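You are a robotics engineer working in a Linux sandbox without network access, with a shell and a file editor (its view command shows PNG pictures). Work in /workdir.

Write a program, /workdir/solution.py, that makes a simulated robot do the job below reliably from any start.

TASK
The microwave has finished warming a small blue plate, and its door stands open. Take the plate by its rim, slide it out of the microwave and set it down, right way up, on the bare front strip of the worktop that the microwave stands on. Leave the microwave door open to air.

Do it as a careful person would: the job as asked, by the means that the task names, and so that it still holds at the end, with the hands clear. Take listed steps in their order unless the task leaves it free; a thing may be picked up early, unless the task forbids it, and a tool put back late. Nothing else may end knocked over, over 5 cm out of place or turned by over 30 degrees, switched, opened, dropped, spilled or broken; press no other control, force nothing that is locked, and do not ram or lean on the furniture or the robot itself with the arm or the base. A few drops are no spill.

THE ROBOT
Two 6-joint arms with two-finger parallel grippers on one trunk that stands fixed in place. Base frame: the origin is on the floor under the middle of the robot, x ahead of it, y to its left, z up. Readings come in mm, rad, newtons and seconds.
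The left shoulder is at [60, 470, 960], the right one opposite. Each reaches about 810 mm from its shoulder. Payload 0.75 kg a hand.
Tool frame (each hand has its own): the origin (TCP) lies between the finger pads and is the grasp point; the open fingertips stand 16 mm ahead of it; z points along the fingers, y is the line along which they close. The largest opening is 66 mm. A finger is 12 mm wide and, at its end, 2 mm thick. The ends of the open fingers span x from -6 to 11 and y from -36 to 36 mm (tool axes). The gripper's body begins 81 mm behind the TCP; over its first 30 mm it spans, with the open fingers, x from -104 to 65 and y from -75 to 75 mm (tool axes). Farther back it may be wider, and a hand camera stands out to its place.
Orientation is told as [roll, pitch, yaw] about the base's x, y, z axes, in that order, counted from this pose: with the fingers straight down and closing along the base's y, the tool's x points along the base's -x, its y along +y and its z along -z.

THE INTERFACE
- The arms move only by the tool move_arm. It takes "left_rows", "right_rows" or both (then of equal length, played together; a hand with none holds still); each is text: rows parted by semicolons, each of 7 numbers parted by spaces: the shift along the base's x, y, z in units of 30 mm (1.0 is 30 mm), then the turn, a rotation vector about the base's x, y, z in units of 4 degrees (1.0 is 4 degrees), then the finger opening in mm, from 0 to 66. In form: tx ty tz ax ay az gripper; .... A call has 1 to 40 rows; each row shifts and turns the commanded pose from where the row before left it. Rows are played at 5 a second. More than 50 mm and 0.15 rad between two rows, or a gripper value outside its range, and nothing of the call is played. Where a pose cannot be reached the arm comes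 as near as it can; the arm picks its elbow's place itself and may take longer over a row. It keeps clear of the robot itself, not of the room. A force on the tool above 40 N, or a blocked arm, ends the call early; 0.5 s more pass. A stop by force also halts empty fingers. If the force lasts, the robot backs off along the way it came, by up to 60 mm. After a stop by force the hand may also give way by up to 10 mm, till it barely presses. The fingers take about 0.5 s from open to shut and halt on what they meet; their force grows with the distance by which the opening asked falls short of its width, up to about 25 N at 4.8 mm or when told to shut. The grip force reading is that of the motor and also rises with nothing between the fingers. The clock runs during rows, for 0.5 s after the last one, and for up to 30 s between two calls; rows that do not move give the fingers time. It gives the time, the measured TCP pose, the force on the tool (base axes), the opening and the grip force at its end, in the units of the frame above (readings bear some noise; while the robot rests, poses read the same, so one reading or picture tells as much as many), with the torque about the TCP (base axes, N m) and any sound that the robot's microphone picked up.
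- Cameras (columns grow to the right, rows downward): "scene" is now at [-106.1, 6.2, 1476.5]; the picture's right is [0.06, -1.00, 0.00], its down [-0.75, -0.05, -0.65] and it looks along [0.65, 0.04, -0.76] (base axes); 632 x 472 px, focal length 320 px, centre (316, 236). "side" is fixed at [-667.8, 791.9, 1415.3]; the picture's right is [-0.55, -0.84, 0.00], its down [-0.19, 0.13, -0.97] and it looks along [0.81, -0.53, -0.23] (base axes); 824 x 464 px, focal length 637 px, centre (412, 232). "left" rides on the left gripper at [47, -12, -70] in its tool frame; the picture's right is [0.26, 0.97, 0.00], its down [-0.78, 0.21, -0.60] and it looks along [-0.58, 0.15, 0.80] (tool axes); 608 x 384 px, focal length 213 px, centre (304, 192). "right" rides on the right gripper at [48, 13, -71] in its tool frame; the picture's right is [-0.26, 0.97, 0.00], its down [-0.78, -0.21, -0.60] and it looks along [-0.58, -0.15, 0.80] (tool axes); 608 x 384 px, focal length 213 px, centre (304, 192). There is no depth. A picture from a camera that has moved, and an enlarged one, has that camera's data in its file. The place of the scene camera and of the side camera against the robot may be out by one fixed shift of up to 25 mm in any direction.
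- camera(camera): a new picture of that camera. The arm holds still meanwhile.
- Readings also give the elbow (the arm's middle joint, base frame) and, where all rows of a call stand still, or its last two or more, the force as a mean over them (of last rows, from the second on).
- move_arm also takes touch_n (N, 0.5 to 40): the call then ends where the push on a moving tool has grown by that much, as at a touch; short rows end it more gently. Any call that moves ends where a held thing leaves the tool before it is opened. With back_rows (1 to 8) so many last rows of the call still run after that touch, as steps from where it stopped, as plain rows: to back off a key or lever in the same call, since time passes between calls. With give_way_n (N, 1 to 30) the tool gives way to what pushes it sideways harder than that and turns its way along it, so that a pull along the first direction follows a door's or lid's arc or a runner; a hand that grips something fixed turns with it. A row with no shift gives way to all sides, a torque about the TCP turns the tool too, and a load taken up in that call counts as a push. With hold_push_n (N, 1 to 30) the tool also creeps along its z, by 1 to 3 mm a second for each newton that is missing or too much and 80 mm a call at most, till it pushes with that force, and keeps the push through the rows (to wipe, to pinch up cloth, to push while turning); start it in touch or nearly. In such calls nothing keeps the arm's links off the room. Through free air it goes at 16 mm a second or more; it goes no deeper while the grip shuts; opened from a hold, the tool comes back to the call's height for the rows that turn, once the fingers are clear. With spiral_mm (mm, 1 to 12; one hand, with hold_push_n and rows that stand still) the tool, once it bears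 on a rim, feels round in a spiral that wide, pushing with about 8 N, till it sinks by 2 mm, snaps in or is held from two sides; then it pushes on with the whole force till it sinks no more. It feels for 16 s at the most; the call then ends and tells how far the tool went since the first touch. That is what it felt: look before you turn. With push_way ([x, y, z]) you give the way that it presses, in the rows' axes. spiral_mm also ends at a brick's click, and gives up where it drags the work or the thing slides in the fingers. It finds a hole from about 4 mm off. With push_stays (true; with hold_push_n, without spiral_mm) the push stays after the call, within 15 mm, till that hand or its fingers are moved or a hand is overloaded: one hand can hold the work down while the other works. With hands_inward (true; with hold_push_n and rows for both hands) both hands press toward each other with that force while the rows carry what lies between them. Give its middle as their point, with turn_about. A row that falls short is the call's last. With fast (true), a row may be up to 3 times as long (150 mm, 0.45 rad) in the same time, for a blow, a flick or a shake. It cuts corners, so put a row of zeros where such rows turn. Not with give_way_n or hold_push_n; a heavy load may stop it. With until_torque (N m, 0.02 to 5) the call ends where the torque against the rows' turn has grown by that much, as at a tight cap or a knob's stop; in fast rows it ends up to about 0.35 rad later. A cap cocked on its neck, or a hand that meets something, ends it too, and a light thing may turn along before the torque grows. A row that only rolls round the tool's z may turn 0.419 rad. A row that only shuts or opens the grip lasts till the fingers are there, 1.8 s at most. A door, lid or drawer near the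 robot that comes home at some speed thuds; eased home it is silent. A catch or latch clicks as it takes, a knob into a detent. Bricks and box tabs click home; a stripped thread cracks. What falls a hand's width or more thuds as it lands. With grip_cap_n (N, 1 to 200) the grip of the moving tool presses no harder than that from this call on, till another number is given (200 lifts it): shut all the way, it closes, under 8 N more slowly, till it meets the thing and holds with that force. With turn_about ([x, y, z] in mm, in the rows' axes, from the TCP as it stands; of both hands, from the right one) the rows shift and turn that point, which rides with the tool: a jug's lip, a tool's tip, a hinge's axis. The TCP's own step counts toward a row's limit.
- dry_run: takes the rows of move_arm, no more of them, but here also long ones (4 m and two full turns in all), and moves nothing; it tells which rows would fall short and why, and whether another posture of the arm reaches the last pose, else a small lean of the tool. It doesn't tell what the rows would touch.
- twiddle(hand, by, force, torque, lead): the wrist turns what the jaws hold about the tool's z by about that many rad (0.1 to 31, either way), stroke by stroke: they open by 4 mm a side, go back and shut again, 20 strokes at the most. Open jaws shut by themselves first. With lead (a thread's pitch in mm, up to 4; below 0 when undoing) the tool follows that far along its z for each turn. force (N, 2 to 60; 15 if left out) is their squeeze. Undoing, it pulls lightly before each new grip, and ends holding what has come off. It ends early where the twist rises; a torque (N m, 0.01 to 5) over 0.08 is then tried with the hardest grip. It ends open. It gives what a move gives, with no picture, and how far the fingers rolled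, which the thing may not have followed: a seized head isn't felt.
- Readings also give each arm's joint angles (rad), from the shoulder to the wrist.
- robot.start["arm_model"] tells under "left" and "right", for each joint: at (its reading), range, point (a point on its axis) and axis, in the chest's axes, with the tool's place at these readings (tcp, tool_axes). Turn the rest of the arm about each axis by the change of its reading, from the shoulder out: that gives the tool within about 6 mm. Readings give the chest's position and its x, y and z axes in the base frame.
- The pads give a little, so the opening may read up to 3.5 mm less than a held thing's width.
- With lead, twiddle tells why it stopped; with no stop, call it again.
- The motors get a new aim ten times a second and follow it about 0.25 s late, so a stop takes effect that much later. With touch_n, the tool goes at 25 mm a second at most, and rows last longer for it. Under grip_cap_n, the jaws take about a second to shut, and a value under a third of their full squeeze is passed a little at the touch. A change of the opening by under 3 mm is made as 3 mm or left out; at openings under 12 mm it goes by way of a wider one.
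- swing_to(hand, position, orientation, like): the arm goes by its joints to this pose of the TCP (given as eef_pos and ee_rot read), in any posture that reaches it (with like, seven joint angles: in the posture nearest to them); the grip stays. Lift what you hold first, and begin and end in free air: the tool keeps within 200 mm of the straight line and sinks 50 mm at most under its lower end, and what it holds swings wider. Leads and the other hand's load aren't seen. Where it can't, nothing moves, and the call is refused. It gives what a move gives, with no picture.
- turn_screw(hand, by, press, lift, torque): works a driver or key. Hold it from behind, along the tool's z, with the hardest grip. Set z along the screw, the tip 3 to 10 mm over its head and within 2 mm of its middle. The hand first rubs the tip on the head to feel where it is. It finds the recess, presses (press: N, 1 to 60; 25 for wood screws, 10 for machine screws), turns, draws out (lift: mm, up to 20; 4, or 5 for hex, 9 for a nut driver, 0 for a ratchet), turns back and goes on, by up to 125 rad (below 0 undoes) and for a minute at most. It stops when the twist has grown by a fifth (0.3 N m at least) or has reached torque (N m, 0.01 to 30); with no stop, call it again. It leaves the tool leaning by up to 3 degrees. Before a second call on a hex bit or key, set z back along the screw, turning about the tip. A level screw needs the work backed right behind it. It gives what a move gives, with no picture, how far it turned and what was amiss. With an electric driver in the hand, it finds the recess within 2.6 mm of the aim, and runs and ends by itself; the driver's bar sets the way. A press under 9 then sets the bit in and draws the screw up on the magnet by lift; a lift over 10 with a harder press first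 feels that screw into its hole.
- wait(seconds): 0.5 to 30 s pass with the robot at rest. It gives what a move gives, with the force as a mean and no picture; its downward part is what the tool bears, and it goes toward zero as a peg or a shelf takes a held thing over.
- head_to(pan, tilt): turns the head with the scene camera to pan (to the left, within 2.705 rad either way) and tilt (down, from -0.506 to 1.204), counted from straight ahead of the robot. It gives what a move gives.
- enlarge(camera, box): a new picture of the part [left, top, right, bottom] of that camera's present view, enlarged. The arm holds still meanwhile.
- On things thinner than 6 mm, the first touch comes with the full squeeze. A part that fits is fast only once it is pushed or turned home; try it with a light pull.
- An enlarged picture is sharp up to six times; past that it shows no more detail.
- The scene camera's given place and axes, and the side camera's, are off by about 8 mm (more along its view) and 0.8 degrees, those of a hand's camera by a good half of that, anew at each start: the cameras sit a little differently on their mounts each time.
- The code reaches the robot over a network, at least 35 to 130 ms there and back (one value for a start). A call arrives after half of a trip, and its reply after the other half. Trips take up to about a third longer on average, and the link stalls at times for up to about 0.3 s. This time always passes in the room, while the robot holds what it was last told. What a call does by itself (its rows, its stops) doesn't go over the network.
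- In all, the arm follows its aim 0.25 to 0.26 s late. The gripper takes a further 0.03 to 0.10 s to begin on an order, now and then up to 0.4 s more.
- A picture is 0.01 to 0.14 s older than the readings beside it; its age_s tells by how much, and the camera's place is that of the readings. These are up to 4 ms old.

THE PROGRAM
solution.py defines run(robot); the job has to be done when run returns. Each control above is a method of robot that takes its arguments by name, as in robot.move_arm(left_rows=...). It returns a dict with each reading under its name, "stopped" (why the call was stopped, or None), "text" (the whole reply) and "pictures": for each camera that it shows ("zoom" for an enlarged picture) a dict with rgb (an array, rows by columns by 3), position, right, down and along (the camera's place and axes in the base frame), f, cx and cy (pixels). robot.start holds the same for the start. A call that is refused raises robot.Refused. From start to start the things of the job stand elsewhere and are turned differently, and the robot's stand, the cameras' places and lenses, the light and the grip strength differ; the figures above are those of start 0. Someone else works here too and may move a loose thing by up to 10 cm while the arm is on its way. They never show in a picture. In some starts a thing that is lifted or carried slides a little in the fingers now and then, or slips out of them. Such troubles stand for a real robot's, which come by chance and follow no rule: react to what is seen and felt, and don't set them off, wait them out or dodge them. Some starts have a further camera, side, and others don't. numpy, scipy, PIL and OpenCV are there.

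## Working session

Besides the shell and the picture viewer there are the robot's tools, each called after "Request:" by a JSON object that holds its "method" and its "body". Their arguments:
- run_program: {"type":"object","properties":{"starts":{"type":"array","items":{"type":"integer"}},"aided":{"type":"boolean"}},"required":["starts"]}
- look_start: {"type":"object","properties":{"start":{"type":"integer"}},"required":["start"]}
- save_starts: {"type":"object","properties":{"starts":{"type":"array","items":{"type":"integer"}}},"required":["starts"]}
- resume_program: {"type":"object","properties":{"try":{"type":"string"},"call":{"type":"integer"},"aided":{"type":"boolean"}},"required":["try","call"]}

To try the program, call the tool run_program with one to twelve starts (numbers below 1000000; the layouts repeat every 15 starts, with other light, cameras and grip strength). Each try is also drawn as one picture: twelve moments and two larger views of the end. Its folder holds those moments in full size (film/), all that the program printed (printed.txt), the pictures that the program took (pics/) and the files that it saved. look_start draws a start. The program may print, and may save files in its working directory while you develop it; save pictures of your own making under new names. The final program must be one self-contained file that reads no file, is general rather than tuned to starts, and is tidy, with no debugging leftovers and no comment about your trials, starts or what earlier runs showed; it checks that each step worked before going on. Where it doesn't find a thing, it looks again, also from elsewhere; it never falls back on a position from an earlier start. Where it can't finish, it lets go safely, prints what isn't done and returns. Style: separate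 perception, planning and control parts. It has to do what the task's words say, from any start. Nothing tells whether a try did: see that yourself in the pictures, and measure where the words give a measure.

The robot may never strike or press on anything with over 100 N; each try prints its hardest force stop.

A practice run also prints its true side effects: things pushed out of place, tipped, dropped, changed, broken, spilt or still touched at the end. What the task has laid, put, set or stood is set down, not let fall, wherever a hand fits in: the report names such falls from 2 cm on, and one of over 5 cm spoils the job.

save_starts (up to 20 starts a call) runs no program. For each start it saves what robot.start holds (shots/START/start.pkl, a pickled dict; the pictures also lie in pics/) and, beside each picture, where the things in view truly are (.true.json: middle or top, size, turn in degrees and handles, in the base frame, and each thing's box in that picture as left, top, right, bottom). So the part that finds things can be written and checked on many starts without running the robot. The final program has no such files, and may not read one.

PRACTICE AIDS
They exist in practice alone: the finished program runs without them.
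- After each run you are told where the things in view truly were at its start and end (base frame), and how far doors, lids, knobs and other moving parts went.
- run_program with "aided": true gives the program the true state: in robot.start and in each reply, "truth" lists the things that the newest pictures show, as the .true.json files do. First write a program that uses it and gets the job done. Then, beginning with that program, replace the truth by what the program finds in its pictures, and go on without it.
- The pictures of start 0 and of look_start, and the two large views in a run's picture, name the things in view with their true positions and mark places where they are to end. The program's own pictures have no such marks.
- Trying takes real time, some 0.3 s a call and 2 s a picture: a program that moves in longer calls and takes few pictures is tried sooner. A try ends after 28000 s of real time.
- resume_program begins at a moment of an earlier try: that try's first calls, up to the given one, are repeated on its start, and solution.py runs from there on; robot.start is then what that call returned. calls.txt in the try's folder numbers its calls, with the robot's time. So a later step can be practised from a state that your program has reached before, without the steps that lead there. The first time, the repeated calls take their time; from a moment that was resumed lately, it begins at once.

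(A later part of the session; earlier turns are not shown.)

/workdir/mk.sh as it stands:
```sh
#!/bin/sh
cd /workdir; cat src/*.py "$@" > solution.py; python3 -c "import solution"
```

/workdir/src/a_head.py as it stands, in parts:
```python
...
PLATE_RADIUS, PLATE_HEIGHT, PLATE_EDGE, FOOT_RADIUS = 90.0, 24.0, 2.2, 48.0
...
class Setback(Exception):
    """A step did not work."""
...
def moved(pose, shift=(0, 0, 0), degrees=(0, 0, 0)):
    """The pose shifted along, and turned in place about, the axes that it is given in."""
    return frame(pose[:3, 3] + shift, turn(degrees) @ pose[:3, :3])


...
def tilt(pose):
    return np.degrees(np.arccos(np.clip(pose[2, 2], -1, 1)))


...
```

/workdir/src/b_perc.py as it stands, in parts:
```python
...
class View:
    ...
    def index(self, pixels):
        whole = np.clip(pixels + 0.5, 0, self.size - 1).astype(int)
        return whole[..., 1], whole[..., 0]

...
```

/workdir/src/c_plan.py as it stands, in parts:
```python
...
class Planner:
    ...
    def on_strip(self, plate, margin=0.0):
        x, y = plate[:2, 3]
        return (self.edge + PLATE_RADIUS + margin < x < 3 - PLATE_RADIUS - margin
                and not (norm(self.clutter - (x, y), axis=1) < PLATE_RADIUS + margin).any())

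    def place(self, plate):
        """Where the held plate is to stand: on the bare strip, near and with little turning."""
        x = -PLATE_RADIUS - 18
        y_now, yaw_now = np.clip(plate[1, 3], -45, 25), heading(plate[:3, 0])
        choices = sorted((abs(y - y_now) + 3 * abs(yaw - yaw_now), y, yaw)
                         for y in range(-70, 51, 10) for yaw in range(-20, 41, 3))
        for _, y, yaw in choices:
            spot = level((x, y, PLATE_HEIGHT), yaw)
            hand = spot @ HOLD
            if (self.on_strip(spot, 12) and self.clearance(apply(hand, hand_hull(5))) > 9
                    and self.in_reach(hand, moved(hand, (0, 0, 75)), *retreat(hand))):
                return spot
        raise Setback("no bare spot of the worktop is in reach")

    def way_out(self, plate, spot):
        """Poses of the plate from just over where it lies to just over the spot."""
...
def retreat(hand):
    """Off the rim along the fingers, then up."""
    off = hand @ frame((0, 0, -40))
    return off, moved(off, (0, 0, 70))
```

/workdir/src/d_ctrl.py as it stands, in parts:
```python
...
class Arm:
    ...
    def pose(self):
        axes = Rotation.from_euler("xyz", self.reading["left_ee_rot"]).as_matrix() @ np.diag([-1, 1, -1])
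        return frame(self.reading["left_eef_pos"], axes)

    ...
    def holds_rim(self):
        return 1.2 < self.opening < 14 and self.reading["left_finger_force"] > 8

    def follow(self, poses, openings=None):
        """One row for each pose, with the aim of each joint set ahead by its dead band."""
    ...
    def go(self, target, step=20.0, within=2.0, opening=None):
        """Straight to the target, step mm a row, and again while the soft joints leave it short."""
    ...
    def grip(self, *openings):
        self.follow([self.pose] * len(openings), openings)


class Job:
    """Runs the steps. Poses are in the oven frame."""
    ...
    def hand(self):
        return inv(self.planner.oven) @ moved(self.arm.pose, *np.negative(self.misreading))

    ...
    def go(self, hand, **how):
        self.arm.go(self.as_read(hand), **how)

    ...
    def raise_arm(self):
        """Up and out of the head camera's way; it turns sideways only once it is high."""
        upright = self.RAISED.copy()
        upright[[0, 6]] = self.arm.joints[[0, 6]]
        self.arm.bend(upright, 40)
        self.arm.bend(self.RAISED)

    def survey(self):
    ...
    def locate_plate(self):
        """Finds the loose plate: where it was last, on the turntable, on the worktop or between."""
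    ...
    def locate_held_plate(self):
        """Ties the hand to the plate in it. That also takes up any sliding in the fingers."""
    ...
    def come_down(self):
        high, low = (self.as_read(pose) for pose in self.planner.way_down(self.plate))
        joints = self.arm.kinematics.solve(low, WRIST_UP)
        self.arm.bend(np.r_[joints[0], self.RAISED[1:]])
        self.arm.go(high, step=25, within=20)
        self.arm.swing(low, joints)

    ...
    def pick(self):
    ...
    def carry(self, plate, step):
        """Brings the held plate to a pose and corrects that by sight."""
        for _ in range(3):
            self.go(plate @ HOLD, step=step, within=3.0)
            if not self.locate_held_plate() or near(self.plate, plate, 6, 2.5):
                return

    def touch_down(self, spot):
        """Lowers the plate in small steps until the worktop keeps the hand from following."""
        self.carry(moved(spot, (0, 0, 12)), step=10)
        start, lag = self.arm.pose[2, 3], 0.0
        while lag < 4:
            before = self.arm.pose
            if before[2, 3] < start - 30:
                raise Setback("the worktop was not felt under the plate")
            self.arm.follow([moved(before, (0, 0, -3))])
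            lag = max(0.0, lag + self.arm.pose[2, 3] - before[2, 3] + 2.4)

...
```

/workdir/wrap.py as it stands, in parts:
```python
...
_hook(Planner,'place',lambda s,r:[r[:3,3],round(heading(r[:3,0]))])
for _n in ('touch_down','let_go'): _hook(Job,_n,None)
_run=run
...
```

```bash
cd /workdir && python3 - <<'E'
import re
p='src/d_ctrl.py';s=open(p).read()
a=s.index("    def touch_down(self, spot):")
s=s[:a]+'''    def touch_down(self):
        """Lowers the plate in small steps until it keeps the hand from following, then eases off."""
        start, lag = self.arm.pose[2, 3], 0.0
        while lag < 3:
            before = self.arm.pose
            if before[2, 3] < start - 35:
                raise Setback("nothing was felt under the plate")
            self.arm.follow([moved(before, (0, 0, -3))])
            lag = max(0.0, lag + self.arm.pose[2, 3] - before[2, 3] + 2.4)
        self.arm.follow([moved(self.arm.pose, (0, 0, lag + 3))])

    def bring_out(self):
        self.locate_held_plate()
        spot = self.planner.place(self.plate)
        for k, plate in enumerate(self.planner.way_out(self.plate, spot)):
            self.carry(plate, step=12 if k else 6)
        self.carry(moved(spot, (0, 0, 14)), step=10)
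        self.touch_down()
        self.arm.grip(15, 15, 15)

    def draw_off(self):
        off, up = retreat(self.hand())
        self.go(off, step=8, within=12)
        self.go(up, within=20)

    def plate_is_placed(self):
        self.locate_plate()
        return self.planner.on_strip(self.plate) and abs(self.plate[2, 3] - PLATE_HEIGHT) < 8 and tilt(self.plate) < 5

    def do(self):
        self.raise_arm()
        self.survey()
        self.locate_plate()
        self.come_down()
        for _ in range(6):
            try:
                if not self.arm.holds_rim():
                    self.pick()
                self.bring_out()
            except Setback as setback:
                print(f"Setback: {setback}")
            if not self.arm.holds_rim():
                self.draw_off()
                if self.plate_is_placed():
                    return
        raise Setback("too many attempts failed")


def run(robot):
    Job(robot).do()
'''
open(p,'w').write(s)
p='src/c_plan.py';s=open(p).read()
s=s.replace("x = -PLATE_RADIUS - 18","x = -PLATE_RADIUS - 22")
open(p,'w').write(s)
p='wrap.py';s=open(p).read()
s=s.replace("('touch_down','let_go')","('touch_down','draw_off')")
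open(p,'w').write(s)
E
./mk.sh wrap.py; for s in 3 4 7; do echo == $s; grep 'held' runs/014_start$s/trace.txt | cut -c1-200; done
```

```text
== 3
   29 locate_held_plate True [166.7 -17.6  83.3   3.5  -2.5] q 0.95/0.59 mis [ 8.8  2.8 -0.4 -4.   5.2  0. ] TRUE [170. -15.  80.] 4
   33 locate_held_plate True [168.9 -19.5  92.8   3.    0.3] q 1.00/0.62 mis [ 7.4  4.3 -3.9 -3.8  2.   0.1] TRUE [172. -17.  89.] 3
   35 locate_held_plate True [165.9 -19.8  93.8   0.2   0.1] q 0.92/0.71 mis [ 6.4  6.4 -4.7 -3.7  2.7  0.1] TRUE [170. -18.  90.] 0
   39 locate_held_plate True [ 98.8 -20.1  91.3   2.1   1.7] q 0.99/0.70 mis [ 4.9  8.1 -5.4 -2.2  0.6  0.1] TRUE [103. -18.  87.] 3
   41 locate_held_plate True [ 99.2 -19.5  95.5  -0.1   0.1] q 0.98/0.79 mis [ 4.8  9.  -6.  -2.1  0.8  0.1] TRUE [104. -18.  92.] 0
   43 locate_held_plate True [ 30.1 -18.   97.4  -0.1  -0.2] q 0.99/0.79 mis [ 5.   9.3 -6.1 -2.   1.1  0.1] TRUE [ 35. -16.  94.] 0
   46 locate_held_plate True [-41.3 -18.2  91.3  -0.    0. ] q 0.99/0.75 mis [ 5.3  8.5 -4.9 -1.9  1.2  0.1] TRUE [-36. -17.  88.] 0
   49 locate_held_plate True [-109.   -17.7   93.6    0.2   -0.1] q 1.00/0.76 mis [ 5.8  6.9 -4.6 -2.   1.   0.1] TRUE [-103.  -17.   90.] 0
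   51 locate_held_plate True [-110.3  -26.2   39.    -0.1    0.3] q 1.00/0.78 mis [ 6.6 13.9 -7.6 -1.4  1.6  0.1] TRUE [-103.  -24.   34.] 0
   53 locate_held_plate True [-108.4  -21.6   36.3   -0.2    0.2] q 1.00/0.78 mis [ 6.2 13.8 -7.5 -1.4  1.6  0.1] TRUE [-101.  -19.   32.] 0
== 4
   23 locate_held_plate True [182.2  38.   82.7   5.    0.8] q 0.95/0.58 mis [-12.1  24.   12.    0.8   4.7   0.1] TRUE [183.  38.  80.] 5
   26 locate_held_plate True [180.8  37.6  99.8   4.9   1. ] q 0.98/0.57 mis [-11.5  24.1   9.6   1.7   0.3   0. ] TRUE [183.  38.  96.] 5
   29 locate_held_plate True [181.4  39.  105.6  -0.2   0.1] q 0.89/0.66 mis [-10.6  23.2   9.8   1.7   0.1   0. ] TRUE [185.  40. 101.] 0
   31 locate_held_plate True [109.8  34.6  95.7   0.2  -0.3] q 0.98/0.80 mis [-9.7 21.8 10.7  1.8  0.1  0. ] TRUE [114.  36.  92.] 0
   34 locate_held_plate True [34.5 29.6 95.  -0.1 -0.1] q 1.00/0.82 mis [-8.8 21.3 10.9  1.8 -0.   0. ] TRUE [40. 31. 91.] 0
   37 locate_held_plate True [-38.7  25.4  93.1   0.3  -0.1] q 0.99/0.81 mis [-6.3 21.7 10.8  1.8 -0.1  0. ] TRUE [-32.  27.  88.] 0
   41 locate_held_plate True [-110.7   20.9   95.6    0.2    0.2] q 1.00/0.83 mis [-5.1 21.8  9.9  1.7 -0.5  0. ] TRUE [-103.   23.   90.] 0
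   43 locate_held_plate True [-108.4   20.1   36.8    0.1   -0.8] q 1.00/0.83 mis [-3.9 20.8  8.9  1.3 -0.   0. ] TRUE [-100.   23.   30.] 1
== 7
   23 locate_held_plate True [162.6  12.8  80.2   2.5   1.3] q 0.95/0.54 mis [-18.5  16.4   5.2  -0.5   4.5  -0. ] TRUE [163.  13.  78.] 3
   26 locate_held_plate True [160.4  12.8 101.1  -0.1   0.2] q 0.99/0.63 mis [-15.5  17.6   4.   -0.2   4.6  -0. ] TRUE [164.  14.  98.] 0
   30 locate_held_plate True [96.3  4.  93.7  0.  -0.3] q 1.00/0.69 mis [-16.5  16.2   5.   -0.4   4.5  -0. ] TRUE [99.  5. 91.] 0
   32 locate_held_plate True [28.1 -8.4 96.2 -0.   0.2] q 0.97/0.74 mis [-16.3  16.1   5.2  -0.2   4.6  -0. ] TRUE [31. -8. 94.] 0
   35 locate_held_plate True [-43.  -19.8  96.7  -0.3   0. ] q 0.99/0.79 mis [-14.2  17.4   3.5  -0.1   4.9  -0. ] TRUE [-37. -18.  93.] 0
   39 locate_held_plate True [-107.2  -29.7   92.4    0.4   -0.1] q 0.99/0.80 mis [-14.4  17.    3.9  -0.3   4.7  -0. ] TRUE [-102.  -29.   89.] 0
   41 locate_held_plate True [-111.   -32.6   36.8    0.5    0.2] q 0.99/0.81 mis [-11.6  17.9   4.4   0.    4.4  -0. ] TRUE [-104.  -30.   32.] 1
```

Request:
{"method": "run_program", "body": {"starts": [0,5,6,8,9,11,12,13,14,25], "aided": true}}

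```text
start 0: the program ran to its end; ended at 66 s after 57 calls; force stops 0; side effects: none; picture: runs/015_start0/film.png
truly, at the start (base frame, mm): side plate middle [718.0, 475.0, 964.0], turned 171.0 degrees; left worktop top [480.0, -550.0, 900.0], turned -90.0 degrees; microwave door middle [348.0, 652.0, 1051.0], turned to 100.0 degrees (shut 0.0, open 100.0); soda maker head middle [449.0, -290.0, 1220.0], slid to 1.8 (shut 0.0, open 78.0); soda bottle middle [440.0, -290.0, 1010.0], turned -90.0 degrees; slice of bread middle [459.0, -85.0, 921.0]; soda maker middle [490.0, -290.0, 1085.0], turned -90.0 degrees; bread board middle [460.0, -85.0, 907.0], turned -90.0 degrees; soda maker gas button middle [552.0, -290.0, 1273.0], slid to -0.0 (shut 0.0, open 3.0); milk jug middle [470.0, -420.0, 950.0], turned -90.0 degrees; sponge middle [450.0, 750.0, 916.0]; toaster browning dial middle [622.0, -120.0, 938.0], turned to 100.0 degrees (shut 0.0, open 250.0); toaster cancel button middle [625.0, -60.0, 938.0], slid to -0.0 (shut 0.0, open 2.0); microwave time dial middle [523.0, 202.0, 1057.0], turned to 0.0 degrees (shut 0.0, open 330.0); toaster lever middle [731.0, -90.0, 1026.0], slid to -0.0 (shut 0.0, open 76.0)
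truly, at the end (base frame, mm): side plate middle [457.0, 432.0, 912.0], turned 173.0 degrees; left worktop top [480.0, -550.0, 900.0], turned -90.0 degrees; soda maker head middle [449.0, -290.0, 1220.0], slid to 1.8 (shut 0.0, open 78.0); soda bottle middle [440.0, -290.0, 1010.0], turned -90.0 degrees; microwave door middle [348.0, 652.0, 1051.0], turned to 100.0 degrees (shut 0.0, open 100.0); microwave stop button middle [532.0, 224.0, 949.0], slid to -0.0 (shut 0.0, open 2.0); microwave time dial middle [523.0, 202.0, 1057.0], turned to 0.0 degrees (shut 0.0, open 330.0); slice of bread middle [459.0, -85.0, 921.0]; soda maker middle [490.0, -290.0, 1085.0], turned -90.0 degrees; bread board middle [460.0, -85.0, 907.0], turned -90.0 degrees; microwave start button middle [532.0, 180.0, 949.0], slid to -0.0 (shut 0.0, open 2.0); soda maker gas button middle [552.0, -290.0, 1273.0], slid to -0.0 (shut 0.0, open 3.0); china cupboard drawer middle [560.0, 317.0, 761.0], slid to 0.0 (shut 0.0, open 414.0); milk jug middle [470.0, -420.0, 950.0], turned -90.0 degrees; toaster browning dial middle [622.0, -120.0, 938.0], turned to 100.0 degrees (shut 0.0, open 250.0); sponge middle [450.0, 750.0, 916.0]
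truly, parts that move: microwave door turns from 0 (shut) to 100 (open) degrees: 100 at the start, 100 to 100 on the way, 100 at the end; soda maker head slides from 0 (shut) to 78 (open) mm: 1.8 at the start, 1.8 to 1.8 on the way, 1.8 at the end; soda maker gas button slides from 0 (shut) to 3 (open) mm: -0 at the start, -0 to -0 on the way, -0 at the end; toaster browning dial turns from 0 (shut) to 250 (open) degrees: 100 at the start, 100 to 100 on the way, 100 at the end; toaster cancel button slides from 0 (shut) to 2 (open) mm: -0 at the start, -0 to -0 on the way, -0 at the end; microwave time dial turns from 0 (shut) to 330 (open) degrees: 0 at the start, 0 to 0 on the way, 0 at the end; toaster lever slides from 0 (shut) to 76 (open) mm: -0 at the start, -0 to -0 on the way, -0 at the end; microwave stop button slides from 0 (shut) to 2 (open) mm: -0 at the start, -0 to -0 on the way, -0 at the end

start 5: the program ran to its end; ended at 59 s after 55 calls; force stops 0; side effects: none; picture: runs/015_start5/film.png
truly, at the start (base frame, mm): side plate middle [717.0, 456.0, 964.0], turned -62.0 degrees; left worktop top [480.0, -550.0, 900.0], turned -90.0 degrees; soda maker head middle [490.0, -190.0, 1221.0], slid to 0.5 (shut 0.0, open 78.0); soda bottle middle [481.0, -190.0, 1010.0], turned -90.0 degrees; microwave time dial middle [523.0, 202.0, 1057.0], turned to 0.0 degrees (shut 0.0, open 330.0); slice of bread middle [500.0, 15.0, 921.0]; bread board middle [501.0, 15.0, 907.0], turned -90.0 degrees; microwave start button middle [532.0, 180.0, 949.0], slid to -0.0 (shut 0.0, open 2.0); microwave stop button middle [532.0, 224.0, 949.0], slid to -0.0 (shut 0.0, open 2.0); soda maker middle [531.0, -190.0, 1085.0], turned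 -90.0 degrees; soda maker gas button middle [593.0, -190.0, 1273.0], slid to -0.0 (shut 0.0, open 3.0); milk jug middle [470.0, -420.0, 950.0], turned -90.0 degrees; toaster cancel button middle [666.0, 40.0, 938.0], slid to -0.0 (shut 0.0, open 2.0); toaster browning dial middle [663.0, -20.0, 938.0], turned to 100.0 degrees (shut 0.0, open 250.0)
truly, at the end (base frame, mm): side plate middle [458.0, 464.0, 912.0], turned -53.0 degrees; left worktop top [480.0, -550.0, 900.0], turned -90.0 degrees; microwave door middle [348.0, 652.0, 1051.0], turned to 100.0 degrees (shut 0.0, open 100.0); soda maker head middle [490.0, -190.0, 1221.0], slid to 0.5 (shut 0.0, open 78.0); microwave stop button middle [532.0, 224.0, 949.0], slid to -0.0 (shut 0.0, open 2.0); soda bottle middle [481.0, -190.0, 1010.0], turned -90.0 degrees; microwave time dial middle [523.0, 202.0, 1057.0], turned to 0.0 degrees (shut 0.0, open 330.0); microwave start button middle [532.0, 180.0, 949.0], slid to -0.0 (shut 0.0, open 2.0); china cupboard drawer middle [560.0, 317.0, 761.0], slid to 0.0 (shut 0.0, open 414.0); slice of bread middle [500.0, 15.0, 921.0]; soda maker middle [531.0, -190.0, 1085.0], turned -90.0 degrees; bread board middle [501.0, 15.0, 907.0], turned -90.0 degrees; sponge middle [450.0, 750.0, 916.0]; soda maker gas button middle [593.0, -190.0, 1273.0], slid to -0.0 (shut 0.0, open 3.0); microwave turntable middle [728.0, 438.0, 948.0], turned to -0.0 degrees (shut 0.0, open 90.0); milk jug middle [470.0, -420.0, 950.0], turned -90.0 degrees
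truly, parts that move: soda maker head slides from 0 (shut) to 78 (open) mm: 0.5 at the start, 0.5 to 0.5 on the way, 0.5 at the end; microwave time dial turns from 0 (shut) to 330 (open) degrees: 0 at the start, 0 to 0 on the way, 0 at the end; microwave start button slides from 0 (shut) to 2 (open) mm: -0 at the start, -0 to -0 on the way, -0 at the end; microwave stop button slides from 0 (shut) to 2 (open) mm: -0 at the start, -0 to -0 on the way, -0 at the end; soda maker gas button slides from 0 (shut) to 3 (open) mm: -0 at the start, -0 to -0 on the way, -0 at the end; toaster cancel button slides from 0 (shut) to 2 (open) mm: -0 at the start, -0 to -0 on the way, -0 at the end; toaster browning dial turns from 0 (shut) to 250 (open) degrees: 100 at the start, 100 to 100 on the way, 100 at the end; microwave door turns from 0 (shut) to 100 (open) degrees: 100 at the start, 100 to 100 on the way, 100 at the end

start 6: the program ran to its end; ended at 61 s after 54 calls; force stops 0; side effects: none; picture: runs/015_start6/film.png
truly, at the start (base frame, mm): side plate middle [768.0, 373.0, 964.0], turned -61.0 degrees; left worktop top [530.0, -600.0, 900.0], turned -90.0 degrees; microwave door middle [398.0, 601.0, 1051.0], turned to 100.0 degrees (shut 0.0, open 100.0); soda maker head middle [499.0, -204.0, 1221.0], slid to 0.6 (shut 0.0, open 78.0); soda bottle middle [490.0, -204.0, 1010.0], turned -90.0 degrees; soda maker middle [540.0, -204.0, 1085.0], turned -90.0 degrees; soda maker gas button middle [602.0, -204.0, 1273.0], slid to -0.0 (shut 0.0, open 3.0); sponge middle [500.0, 700.0, 916.0]; slice of bread middle [509.0, 1.0, 921.0]; bread board middle [510.0, 1.0, 907.0], turned -90.0 degrees; milk jug middle [520.0, -470.0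, 950.0], turned -90.0 degrees; microwave time dial middle [573.0, 151.0, 1057.0], turned to 0.0 degrees (shut 0.0, open 330.0)
truly, at the end (base frame, mm): side plate middle [500.0, 378.0, 912.0], turned -58.0 degrees; soda maker head middle [499.0, -204.0, 1221.0], slid to 0.6 (shut 0.0, open 78.0); microwave door middle [398.0, 601.0, 1051.0], turned to 100.0 degrees (shut 0.0, open 100.0); soda bottle middle [490.0, -204.0, 1010.0], turned -90.0 degrees; microwave stop button middle [582.0, 173.0, 949.0], slid to -0.0 (shut 0.0, open 2.0); microwave time dial middle [573.0, 151.0, 1057.0], turned to 0.0 degrees (shut 0.0, open 330.0); soda maker middle [540.0, -204.0, 1085.0], turned -90.0 degrees; microwave start button middle [582.0, 129.0, 949.0], slid to -0.0 (shut 0.0, open 2.0); soda maker gas button middle [602.0, -204.0, 1273.0], slid to -0.0 (shut 0.0, open 3.0); china cupboard drawer middle [610.0, 267.0, 761.0], slid to 0.0 (shut 0.0, open 414.0); sponge middle [500.0, 700.0, 916.0]; slice of bread middle [509.0, 1.0, 921.0]; bread board middle [510.0, 1.0, 907.0], turned -90.0 degrees; microwave turntable middle [779.0, 387.0, 948.0], turned to 0.0 degrees (shut 0.0, open 90.0); milk jug middle [520.0, -470.0, 950.0], turned -90.0 degrees
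truly, parts that move: microwave door turns from 0 (shut) to 100 (open) degrees: 100 at the start, 100 to 100 on the way, 100 at the end; soda maker head slides from 0 (shut) to 78 (open) mm: 0.6 at the start, 0.6 to 0.6 on the way, 0.6 at the end; soda maker gas button slides from 0 (shut) to 3 (open) mm: -0 at the start, -0 to -0 on the way, -0 at the end; microwave time dial turns from 0 (shut) to 330 (open) degrees: 0 at the start, 0 to 0 on the way, 0 at the end; microwave stop button slides from 0 (shut) to 2 (open) mm: -0 at the start, -0 to -0 on the way, -0 at the end; microwave start button slides from 0 (shut) to 2 (open) mm: -0 at the start, -0 to -0 on the way, -0 at the end; microwave turntable turns from 0 (shut) to 90 (open) degrees: 0 at the start, 0 to 0 on the way, 0 at the end; china cupboard drawer slides from 0 (shut) to 414 (open) mm: 0 at the start, 0 to 0 on the way, 0 at the end

start 8: the program ran to its end; ended at 62 s after 54 calls; force stops 0; side effects: none; picture: runs/015_start8/film.png
truly, at the start (base frame, mm): side plate middle [769.0, 502.0, 964.0], turned -82.0 degrees; left worktop top [530.0, -500.0, 900.0], turned -90.0 degrees; soda maker head middle [527.0, -140.0, 1221.0], slid to 0.5 (shut 0.0, open 78.0); soda bottle middle [518.0, -140.0, 1010.0], turned -90.0 degrees; microwave time dial middle [573.0, 251.0, 1057.0], turned to 0.0 degrees (shut 0.0, open 330.0); slice of bread middle [537.0, 65.0, 921.0]; bread board middle [538.0, 65.0, 907.0], turned -90.0 degrees; soda maker middle [568.0, -140.0, 1085.0], turned -90.0 degrees; microwave start button middle [582.0, 229.0, 949.0], slid to -0.0 (shut 0.0, open 2.0); microwave stop button middle [582.0, 273.0, 949.0], slid to -0.0 (shut 0.0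, open 2.0); milk jug middle [520.0, -370.0, 950.0], turned -90.0 degrees; soda maker gas button middle [630.0, -140.0, 1273.0], slid to -0.0 (shut 0.0, open 3.0)
truly, at the end (base frame, mm): side plate middle [506.0, 506.0, 912.0], turned -86.0 degrees; left worktop top [530.0, -500.0, 900.0], turned -90.0 degrees; microwave door middle [398.0, 701.0, 1051.0], turned to 100.0 degrees (shut 0.0, open 100.0); soda maker head middle [527.0, -140.0, 1221.0], slid to 0.5 (shut 0.0, open 78.0); microwave stop button middle [582.0, 273.0, 949.0], slid to -0.0 (shut 0.0, open 2.0); soda bottle middle [518.0, -140.0, 1010.0], turned -90.0 degrees; microwave time dial middle [573.0, 251.0, 1057.0], turned to 0.0 degrees (shut 0.0, open 330.0); microwave start button middle [582.0, 229.0, 949.0], slid to -0.0 (shut 0.0, open 2.0); sponge middle [500.0, 800.0, 916.0]; china cupboard drawer middle [610.0, 367.0, 761.0], slid to 0.0 (shut 0.0, open 414.0); soda maker middle [568.0, -140.0, 1085.0], turned -90.0 degrees; milk jug middle [520.0, -370.0, 950.0], turned -90.0 degrees; microwave turntable middle [779.0, 487.0, 948.0], turned to -0.0 degrees (shut 0.0, open 90.0); slice of bread middle [537.0, 65.0, 921.0]; soda maker gas button middle [630.0, -140.0, 1273.0], slid to -0.0 (shut 0.0, open 3.0); bread board middle [538.0, 65.0, 907.0], turned -90.0 degrees
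truly, parts that move: soda maker head slides from 0 (shut) to 78 (open) mm: 0.5 at the start, 0.5 to 0.5 on the way, 0.5 at the end; microwave time dial turns from 0 (shut) to 330 (open) degrees: 0 at the start, 0 to 0 on the way, 0 at the end; microwave start button slides from 0 (shut) to 2 (open) mm: -0 at the start, -0 to -0 on the way, -0 at the end; microwave stop button slides from 0 (shut) to 2 (open) mm: -0 at the start, -0 to -0 on the way, -0 at the end; soda maker gas button slides from 0 (shut) to 3 (open) mm: -0 at the start, -0 to -0 on the way, -0 at the end; microwave door turns from 0 (shut) to 100 (open) degrees: 100 at the start, 100 to 100 on the way, 100 at the end; microwave turntable turns from 0 (shut) to 90 (open) degrees: -0 at the start, -0 to -0 on the way, -0 at the end; china cupboard drawer slides from 0 (shut) to 414 (open) mm: 0 at the start, 0 to 0 on the way, 0 at the end

start 9: the program ran to its end; ended at 63 s after 59 calls; force stops 0; side effects: none; picture: runs/015_start9/film.png
truly, at the start (base frame, mm): side plate middle [760.0, 509.0, 964.0], turned 6.0 degrees; left worktop top [530.0, -500.0, 900.0], turned -90.0 degrees; microwave door middle [398.0, 702.0, 1051.0], turned to 100.0 degrees (shut 0.0, open 100.0); soda maker head middle [499.0, -202.0, 1221.0], slid to 0.6 (shut 0.0, open 78.0); soda bottle middle [490.0, -202.0, 1010.0], turned -90.0 degrees; sponge middle [500.0, 800.0, 916.0]; soda maker middle [540.0, -202.0, 1085.0], turned -90.0 degrees; slice of bread middle [509.0, 3.0, 921.0]; soda maker gas button middle [602.0, -202.0, 1273.0], slid to -0.0 (shut 0.0, open 3.0); bread board middle [510.0, 3.0, 907.0], turned -90.0 degrees; milk jug middle [520.0, -370.0, 950.0],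 turned -90.0 degrees; microwave time dial middle [573.0, 252.0, 1057.0], turned to 0.0 degrees (shut 0.0, open 330.0)
truly, at the end (base frame, mm): side plate middle [503.0, 515.0, 912.0], turned 12.0 degrees; left worktop top [530.0, -500.0, 900.0], turned -90.0 degrees; microwave door middle [398.0, 702.0, 1051.0], turned to 100.0 degrees (shut 0.0, open 100.0); soda maker head middle [499.0, -202.0, 1221.0], slid to 0.6 (shut 0.0, open 78.0); microwave stop button middle [582.0, 274.0, 949.0], slid to -0.0 (shut 0.0, open 2.0); microwave time dial middle [573.0, 252.0, 1057.0], turned to 0.0 degrees (shut 0.0, open 330.0); soda bottle middle [490.0, -202.0, 1010.0], turned -90.0 degrees; microwave start button middle [582.0, 230.0, 949.0], slid to -0.0 (shut 0.0, open 2.0); china cupboard drawer middle [610.0, 367.0, 761.0], slid to 0.0 (shut 0.0, open 414.0); soda maker middle [540.0, -202.0, 1085.0], turned -90.0 degrees; sponge middle [500.0, 800.0, 916.0]; slice of bread middle [509.0, 3.0, 921.0]; soda maker gas button middle [602.0, -202.0, 1273.0], slid to -0.0 (shut 0.0, open 3.0); bread board middle [510.0, 3.0, 907.0], turned -90.0 degrees; microwave turntable middle [779.0, 488.0, 948.0], turned to -0.1 degrees (shut 0.0, open 90.0); milk jug middle [520.0, -370.0, 950.0], turned -90.0 degrees
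truly, parts that move: microwave door turns from 0 (shut) to 100 (open) degrees: 100 at the start, 100 to 100 on the way, 100 at the end; soda maker head slides from 0 (shut) to 78 (open) mm: 0.6 at the start, 0.6 to 0.6 on the way, 0.6 at the end; soda maker gas button slides from 0 (shut) to 3 (open) mm: -0 at the start, -0 to -0 on the way, -0 at the end; microwave time dial turns from 0 (shut) to 330 (open) degrees: 0 at the start, 0 to 0 on the way, 0 at the end; microwave stop button slides from 0 (shut) to 2 (open) mm: -0 at the start, -0 to -0 on the way, -0 at the end; microwave start button slides from 0 (shut) to 2 (open) mm: -0 at the start, -0 to -0 on the way, -0 at the end; microwave turntable turns from 0 (shut) to 90 (open) degrees: 0 at the start, -0.1 to 0 on the way, -0.1 at the end; china cupboard drawer slides from 0 (shut) to 414 (open) mm: 0 at the start, 0 to 0 on the way, 0 at the end

start 11: the program ran to its end; ended at 71 s after 63 calls; force stops 0; side effects: microwave door is still touched; picture: runs/015_start11/film.png
truly, at the start (base frame, mm): side plate middle [675.0, 394.0, 964.0], turned -27.0 degrees; left worktop top [430.0, -600.0, 900.0], turned -90.0 degrees; soda maker head middle [399.0, -314.0, 1221.0], slid to 0.6 (shut 0.0, open 78.0); microwave time dial middle [473.0, 151.0, 1057.0], turned to 0.0 degrees (shut 0.0, open 330.0); soda bottle middle [390.0, -314.0, 1010.0], turned -90.0 degrees; soda maker middle [440.0, -314.0, 1085.0], turned -90.0 degrees; soda maker gas button middle [502.0, -314.0, 1273.0], slid to -0.0 (shut 0.0, open 3.0); microwave start button middle [482.0, 129.0, 949.0], slid to -0.0 (shut 0.0, open 2.0); slice of bread middle [409.0, -109.0, 921.0]; microwave stop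 button middle [482.0, 173.0, 949.0], slid to -0.0 (shut 0.0, open 2.0); bread board middle [410.0, -109.0, 907.0], turned -90.0 degrees; toaster browning dial middle [571.0, -144.0, 938.0], turned to 100.0 degrees (shut 0.0, open 250.0); milk jug middle [420.0, -470.0, 950.0], turned -90.0 degrees; toaster cancel button middle [575.0, -84.0, 938.0], slid to -0.0 (shut 0.0, open 2.0); toaster lever middle [681.0, -114.0, 1026.0], slid to -0.0 (shut 0.0, open 76.0)
truly, at the end (base frame, mm): side plate middle [472.0, 401.0, 932.0], turned -23.0 degrees; left worktop top [430.0, -600.0, 900.0], turned -90.0 degrees; soda maker head middle [399.0, -314.0, 1221.0], slid to 0.6 (shut 0.0, open 78.0); soda bottle middle [390.0, -314.0, 1010.0], turned -90.0 degrees; soda maker middle [440.0, -314.0, 1085.0], turned -90.0 degrees; soda maker gas button middle [502.0, -314.0, 1273.0], slid to -0.0 (shut 0.0, open 3.0); slice of bread middle [409.0, -109.0, 921.0]; bread board middle [410.0, -109.0, 907.0], turned -90.0 degrees; microwave door middle [298.0, 601.0, 1051.0], turned to 99.9 degrees (shut 0.0, open 100.0); microwave time dial middle [473.0, 151.0, 1057.0], turned to 0.0 degrees (shut 0.0, open 330.0); toaster browning dial middle [571.0, -144.0, 938.0], turned to 100.0 degrees (shut 0.0, open 250.0); milk jug middle [420.0, -470.0, 950.0], turned -90.0 degrees; toaster cancel button middle [575.0, -84.0, 938.0], slid to -0.0 (shut 0.0, open 2.0); toaster lever middle [681.0, -114.0, 1026.0], slid to -0.0 (shut 0.0, open 76.0); microwave stop button middle [482.0, 173.0, 949.0], slid to -0.0 (shut 0.0, open 2.0); microwave start button middle [482.0, 129.0, 949.0], slid to -0.0 (shut 0.0, open 2.0)
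truly, parts that move: soda maker head slides from 0 (shut) to 78 (open) mm: 0.6 at the start, 0.6 to 0.6 on the way, 0.6 at the end; microwave time dial turns from 0 (shut) to 330 (open) degrees: 0 at the start, 0 to 0 on the way, 0 at the end; soda maker gas button slides from 0 (shut) to 3 (open) mm: -0 at the start, -0 to -0 on the way, -0 at the end; microwave start button slides from 0 (shut) to 2 (open) mm: -0 at the start, -0 to -0 on the way, -0 at the end; microwave stop button slides from 0 (shut) to 2 (open) mm: -0 at the start, -0 to -0 on the way, -0 at the end; toaster browning dial turns from 0 (shut) to 250 (open) degrees: 100 at the start, 100 to 100 on the way, 100 at the end; toaster cancel button slides from 0 (shut) to 2 (open) mm: -0 at the start, -0 to -0 on the way, -0 at the end; toaster lever slides from 0 (shut) to 76 (open) mm: -0 at the start, -0 to -0 on the way, -0 at the end
Setback: the arm was stopped: stopped in row 1 (left hand): the held thing left the tool; the commanded pose is now the measured one
Setback: the rim of the plate is out of reach
Setback: the rim of the plate is out of reach
Setback: the rim of the plate is out of reach
   ~~~~~~~^^^^^^^^^^^^^^^^^^^^^^^^
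  File "solution.py", line 541, in go
    self.arm.go(self.as_read(hand), **how)
    ~~~~~~~~~~~^^^^^^^^^^^^^^^^^^^^^^^^^^^
  File "solution.py", line 497, in go
    raise Setback("the arm did not get to its aim")
<run_path>.Setback: the arm did not get to its aim

start 12: the program ran to its end; ended at 59 s after 53 calls; force stops 0; side effects: none; picture: runs/015_start12/film.png
truly, at the start (base frame, mm): side plate middle [724.0, 331.0, 964.0], turned 109.0 degrees; left worktop top [480.0, -650.0, 900.0], turned -90.0 degrees; microwave door middle [348.0, 552.0, 1051.0], turned to 100.0 degrees (shut 0.0, open 100.0); soda maker head middle [449.0, -366.0, 1221.0], slid to 0.5 (shut 0.0, open 78.0); soda bottle middle [440.0, -366.0, 1010.0], turned -90.0 degrees; soda maker middle [490.0, -366.0, 1085.0], turned -90.0 degrees; soda maker gas button middle [552.0, -366.0, 1273.0], slid to -0.0 (shut 0.0, open 3.0); slice of bread middle [459.0, -161.0, 921.0]; bread board middle [460.0, -161.0, 907.0], turned -90.0 degrees; sponge middle [450.0, 650.0, 916.0]; milk jug middle [470.0, -520.0, 950.0], turned -90.0 degrees; toaster browning dial middle [622.0, -196.0, 938.0], turned to 100.0 degrees (shut 0.0, open 250.0); toaster cancel button middle [625.0, -136.0, 938.0], slid to -0.0 (shut 0.0, open 2.0); microwave time dial middle [523.0, 101.0, 1057.0], turned to 0.0 degrees (shut 0.0, open 330.0)
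truly, at the end (base frame, mm): side plate middle [457.0, 334.0, 912.0], turned 109.0 degrees; soda maker head middle [449.0, -366.0, 1221.0], slid to 0.5 (shut 0.0, open 78.0); soda bottle middle [440.0, -366.0, 1010.0], turned -90.0 degrees; microwave door middle [348.0, 552.0, 1051.0], turned to 100.0 degrees (shut 0.0, open 100.0); soda maker middle [490.0, -366.0, 1085.0], turned -90.0 degrees; soda maker gas button middle [552.0, -366.0, 1273.0], slid to -0.0 (shut 0.0, open 3.0); microwave stop button middle [532.0, 124.0, 949.0], slid to -0.0 (shut 0.0, open 2.0); microwave time dial middle [523.0, 101.0, 1057.0], turned to 0.0 degrees (shut 0.0, open 330.0); slice of bread middle [459.0, -161.0, 921.0]; bread board middle [460.0, -161.0, 907.0], turned -90.0 degrees; microwave start button middle [532.0, 79.0, 949.0], slid to -0.0 (shut 0.0, open 2.0); china cupboard drawer middle [560.0, 217.0, 761.0], slid to 0.0 (shut 0.0, open 414.0); milk jug middle [470.0, -520.0, 950.0], turned -90.0 degrees; sponge middle [450.0, 650.0, 916.0]; toaster browning dial middle [622.0, -196.0, 938.0], turned to 100.0 degrees (shut 0.0, open 250.0); microwave turntable middle [728.0, 337.0, 948.0], turned to -0.0 degrees (shut 0.0, open 90.0)
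truly, parts that move: microwave door turns from 0 (shut) to 100 (open) degrees: 100 at the start, 100 to 100 on the way, 100 at the end; soda maker head slides from 0 (shut) to 78 (open) mm: 0.5 at the start, 0.5 to 0.5 on the way, 0.5 at the end; soda maker gas button slides from 0 (shut) to 3 (open) mm: -0 at the start, -0 to -0 on the way, -0 at the end; toaster browning dial turns from 0 (shut) to 250 (open) degrees: 100 at the start, 100 to 100 on the way, 100 at the end; toaster cancel button slides from 0 (shut) to 2 (open) mm: -0 at the start, -0 to -0 on the way, -0 at the end; microwave time dial turns from 0 (shut) to 330 (open) degrees: 0 at the start, 0 to 0 on the way, 0 at the end; microwave stop button slides from 0 (shut) to 2 (open) mm: -0 at the start, -0 to -0 on the way, -0 at the end; microwave start button slides from 0 (shut) to 2 (open) mm: -0 at the start, -0 to -0 on the way, -0 at the end

start 13: the program ran to its end; ended at 1 s after 1 calls; force stops 1, the hardest at 61 N; side effects: microwave door is still touched; picture: runs/015_start13/film.png
truly, at the start (base frame, mm): side plate middle [729.0, 416.0, 964.0], turned -175.0 degrees; left worktop top [480.0, -600.0, 900.0], turned -90.0 degrees; microwave door middle [347.0, 601.0, 1051.0], turned to 99.7 degrees (shut 0.0, open 100.0); soda maker head middle [449.0, -280.0, 1221.0], slid to 0.5 (shut 0.0, open 78.0); soda bottle middle [440.0, -280.0, 1010.0], turned -90.0 degrees; soda maker middle [490.0, -280.0, 1085.0], turned -90.0 degrees; slice of bread middle [459.0, -75.0, 921.0]; bread board middle [460.0, -75.0, 907.0], turned -90.0 degrees; soda maker gas button middle [552.0, -280.0, 1273.0], slid to -0.0 (shut 0.0, open 3.0); sponge middle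 [450.0, 700.0, 916.0]; milk jug middle [470.0, -470.0, 950.0], turned -90.0 degrees; toaster browning dial middle [622.0, -110.0, 938.0], turned to 100.0 degrees (shut 0.0, open 250.0); toaster cancel button middle [625.0, -50.0, 938.0], slid to -0.0 (shut 0.0, open 2.0); microwave time dial middle [523.0, 152.0, 1057.0], turned to 0.0 degrees (shut 0.0, open 330.0); microwave start button middle [532.0, 130.0, 949.0], slid to -0.0 (shut 0.0, open 2.0)
truly, at the end (base frame, mm): side plate middle [729.0, 416.0, 964.0], turned -175.0 degrees; left worktop top [480.0, -600.0, 900.0], turned -90.0 degrees; microwave door middle [347.0, 594.0, 1051.0], turned to 97.7 degrees (shut 0.0, open 100.0); soda maker head middle [449.0, -280.0, 1221.0], slid to 0.5 (shut 0.0, open 78.0); soda bottle middle [440.0, -280.0, 1010.0], turned -90.0 degrees; soda maker middle [490.0, -280.0, 1085.0], turned -90.0 degrees; slice of bread middle [459.0, -75.0, 921.0]; bread board middle [460.0, -75.0, 907.0], turned -90.0 degrees; soda maker gas button middle [552.0, -280.0, 1273.0], slid to -0.0 (shut 0.0, open 3.0); sponge middle [450.0, 700.0, 916.0]; milk jug middle [470.0, -470.0, 950.0], turned -90.0 degrees; toaster browning dial middle [622.0, -110.0, 938.0], turned to 100.0 degrees (shut 0.0, open 250.0); toaster cancel button middle [625.0, -50.0, 938.0], slid to -0.0 (shut 0.0, open 2.0); microwave time dial middle [523.0, 152.0, 1057.0], turned to 0.0 degrees (shut 0.0, open 330.0); microwave start button middle [532.0, 130.0, 949.0], slid to -0.0 (shut 0.0, open 2.0)
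truly, parts that move: microwave door turns from 0 (shut) to 100 (open) degrees: 99.7 at the start, 97.6 to 99.7 on the way, 97.7 at the end; soda maker head slides from 0 (shut) to 78 (open) mm: 0.5 at the start, 0.5 to 0.5 on the way, 0.5 at the end; soda maker gas button slides from 0 (shut) to 3 (open) mm: -0 at the start, -0 to -0 on the way, -0 at the end; toaster browning dial turns from 0 (shut) to 250 (open) degrees: 100 at the start, 100 to 100 on the way, 100 at the end; toaster cancel button slides from 0 (shut) to 2 (open) mm: -0 at the start, -0 to -0 on the way, -0 at the end; microwave time dial turns from 0 (shut) to 330 (open) degrees: 0 at the start, 0 to 0 on the way, 0 at the end; microwave start button slides from 0 (shut) to 2 (open) mm: -0 at the start, -0 to -0 on the way, -0 at the end
"solution.py", line 486, in accept
    raise Setback(f"the arm was stopped: {reading['stopped']}")
<run_path>.Setback: the arm was stopped: stopped in row 2 (left hand): the force on the tool passed its limit at 61 N (the readings are from after the stop); the commanded pose is now the measured one

start 14: the program ran to its end; ended at 63 s after 57 calls; force stops 0; side effects: none; picture: runs/015_start14/film.png
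truly, at the start (base frame, mm): side plate middle [711.0, 472.0, 964.0], turned 174.0 degrees; left worktop top [480.0, -550.0, 900.0], turned -90.0 degrees; microwave door middle [348.0, 651.0, 1051.0], turned to 100.0 degrees (shut 0.0, open 100.0); soda maker head middle [480.0, -190.0, 1221.0], slid to 0.5 (shut 0.0, open 78.0); soda bottle middle [471.0, -190.0, 1010.0], turned -90.0 degrees; soda maker middle [521.0, -190.0, 1085.0], turned -90.0 degrees; slice of bread middle [490.0, 15.0, 921.0]; bread board middle [491.0, 15.0, 907.0], turned -90.0 degrees; soda maker gas button middle [583.0, -190.0, 1273.0], slid to -0.0 (shut 0.0, open 3.0); sponge middle [450.0, 750.0, 916.0]; milk jug middle [470.0, -420.0, 950.0], turned -90.0 degrees; microwave time dial middle [523.0, 201.0, 1057.0], turned to 0.0 degrees (shut 0.0, open 330.0); microwave start button middle [532.0, 179.0, 949.0], slid to -0.0 (shut 0.0, open 2.0); toaster browning dial middle [653.0, -20.0, 938.0], turned to 100.0 degrees (shut 0.0, open 250.0)
truly, at the end (base frame, mm): side plate middle [456.0, 463.0, 912.0], turned 180.0 degrees; left worktop top [480.0, -550.0, 900.0], turned -90.0 degrees; microwave door middle [348.0, 651.0, 1051.0], turned to 100.0 degrees (shut 0.0, open 100.0); soda maker head middle [480.0, -190.0, 1221.0], slid to 0.5 (shut 0.0, open 78.0); soda bottle middle [471.0, -190.0, 1010.0], turned -90.0 degrees; microwave stop button middle [532.0, 223.0, 949.0], slid to -0.0 (shut 0.0, open 2.0); microwave time dial middle [523.0, 201.0, 1057.0], turned to 0.0 degrees (shut 0.0, open 330.0); microwave start button middle [532.0, 179.0, 949.0], slid to -0.0 (shut 0.0, open 2.0); soda maker middle [521.0, -190.0, 1085.0], turned -90.0 degrees; china cupboard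 drawer middle [560.0, 317.0, 761.0], slid to 0.0 (shut 0.0, open 414.0); slice of bread middle [490.0, 15.0, 921.0]; bread board middle [491.0, 15.0, 907.0], turned -90.0 degrees; soda maker gas button middle [583.0, -190.0, 1273.0], slid to -0.0 (shut 0.0, open 3.0); sponge middle [450.0, 750.0, 916.0]; microwave turntable middle [729.0, 437.0, 948.0], turned to -0.1 degrees (shut 0.0, open 90.0); milk jug middle [470.0, -420.0, 950.0], turned -90.0 degrees
truly, parts that move: microwave door turns from 0 (shut) to 100 (open) degrees: 100 at the start, 100 to 100 on the way, 100 at the end; soda maker head slides from 0 (shut) to 78 (open) mm: 0.5 at the start, 0.5 to 0.5 on the way, 0.5 at the end; soda maker gas button slides from 0 (shut) to 3 (open) mm: -0 at the start, -0 to -0 on the way, -0 at the end; microwave time dial turns from 0 (shut) to 330 (open) degrees: 0 at the start, 0 to 0 on the way, 0 at the end; microwave start button slides from 0 (shut) to 2 (open) mm: -0 at the start, -0 to -0 on the way, -0 at the end; toaster browning dial turns from 0 (shut) to 250 (open) degrees: 100 at the start, 100 to 100 on the way, 100 at the end; microwave stop button slides from 0 (shut) to 2 (open) mm: -0 at the start, -0 to -0 on the way, -0 at the end; microwave turntable turns from 0 (shut) to 90 (open) degrees: 0 at the start, -0.1 to 0 on the way, -0.1 at the end

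start 25: the program ran to its end; ended at 58 s after 52 calls; force stops 0; side effects: none; picture: runs/015_start25/film.png
truly, at the start (base frame, mm): side plate middle [716.0, 375.0, 964.0], turned 96.0 degrees; left worktop top [480.0, -650.0, 900.0], turned -90.0 degrees; microwave door middle [348.0, 552.0, 1051.0], turned to 100.0 degrees (shut 0.0, open 100.0); soda maker head middle [449.0, -348.0, 1221.0], slid to 0.6 (shut 0.0, open 78.0); soda bottle middle [440.0, -348.0, 1010.0], turned -90.0 degrees; slice of bread middle [459.0, -143.0, 921.0]; bread board middle [460.0, -143.0, 907.0], turned -90.0 degrees; soda maker middle [490.0, -348.0, 1085.0], turned -90.0 degrees; soda maker gas button middle [552.0, -348.0, 1273.0], slid to -0.0 (shut 0.0, open 3.0); sponge middle [450.0, 650.0, 916.0]; microwave time dial middle [523.0, 101.0, 1057.0], turned to 0.0 degrees (shut 0.0, open 330.0); toaster browning dial middle [622.0, -178.0, 938.0], turned to 100.0 degrees (shut 0.0, open 250.0); toaster cancel button middle [625.0, -118.0, 938.0], slid to -0.0 (shut 0.0, open 2.0); microwave start button middle [532.0, 79.0, 949.0], slid to -0.0 (shut 0.0, open 2.0); milk jug middle [470.0, -520.0, 950.0], turned -90.0 degrees; microwave stop button middle [532.0, 124.0, 949.0], slid to -0.0 (shut 0.0, open 2.0)
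truly, at the end (base frame, mm): side plate middle [454.0, 354.0, 912.0], turned 96.0 degrees; microwave door middle [348.0, 552.0, 1051.0], turned to 100.0 degrees (shut 0.0, open 100.0); soda bottle middle [440.0, -348.0, 1010.0], turned -90.0 degrees; slice of bread middle [459.0, -143.0, 921.0]; bread board middle [460.0, -143.0, 907.0], turned -90.0 degrees; soda maker middle [490.0, -348.0, 1085.0], turned -90.0 degrees; microwave stop button middle [532.0, 124.0, 949.0], slid to -0.0 (shut 0.0, open 2.0); microwave time dial middle [523.0, 101.0, 1057.0], turned to 0.0 degrees (shut 0.0, open 330.0); microwave start button middle [532.0, 79.0, 949.0], slid to -0.0 (shut 0.0, open 2.0); sponge middle [450.0, 650.0, 916.0]; china cupboard drawer middle [560.0, 217.0, 761.0], slid to 0.0 (shut 0.0, open 414.0); toaster browning dial middle [622.0, -178.0, 938.0], turned to 100.0 degrees (shut 0.0, open 250.0); toaster cancel button middle [625.0, -118.0, 938.0], slid to -0.0 (shut 0.0, open 2.0); microwave turntable middle [728.0, 337.0, 948.0], turned to -0.1 degrees (shut 0.0, open 90.0); milk jug middle [470.0, -520.0, 950.0], turned -90.0 degrees; toaster lever middle [731.0, -148.0, 1026.0], slid to -0.0 (shut 0.0, open 76.0)
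truly, parts that move: microwave door turns from 0 (shut) to 100 (open) degrees: 100 at the start, 100 to 100 on the way, 100 at the end; soda maker head slides from 0 (shut) to 78 (open) mm: 0.6 at the start, 0.6 to 0.6 on the way, 0.6 at the end; soda maker gas button slides from 0 (shut) to 3 (open) mm: -0 at the start, -0 to -0 on the way, -0 at the end; microwave time dial turns from 0 (shut) to 330 (open) degrees: 0 at the start, 0 to 0 on the way, 0 at the end; toaster browning dial turns from 0 (shut) to 250 (open) degrees: 100 at the start, 100 to 100 on the way, 100 at the end; toaster cancel button slides from 0 (shut) to 2 (open) mm: -0 at the start, -0 to -0 on the way, -0 at the end; microwave start button slides from 0 (shut) to 2 (open) mm: -0 at the start, -0 to -0 on the way, -0 at the end; microwave stop button slides from 0 (shut) to 2 (open) mm: -0 at the start, -0 to -0 on the way, -0 at the end
```

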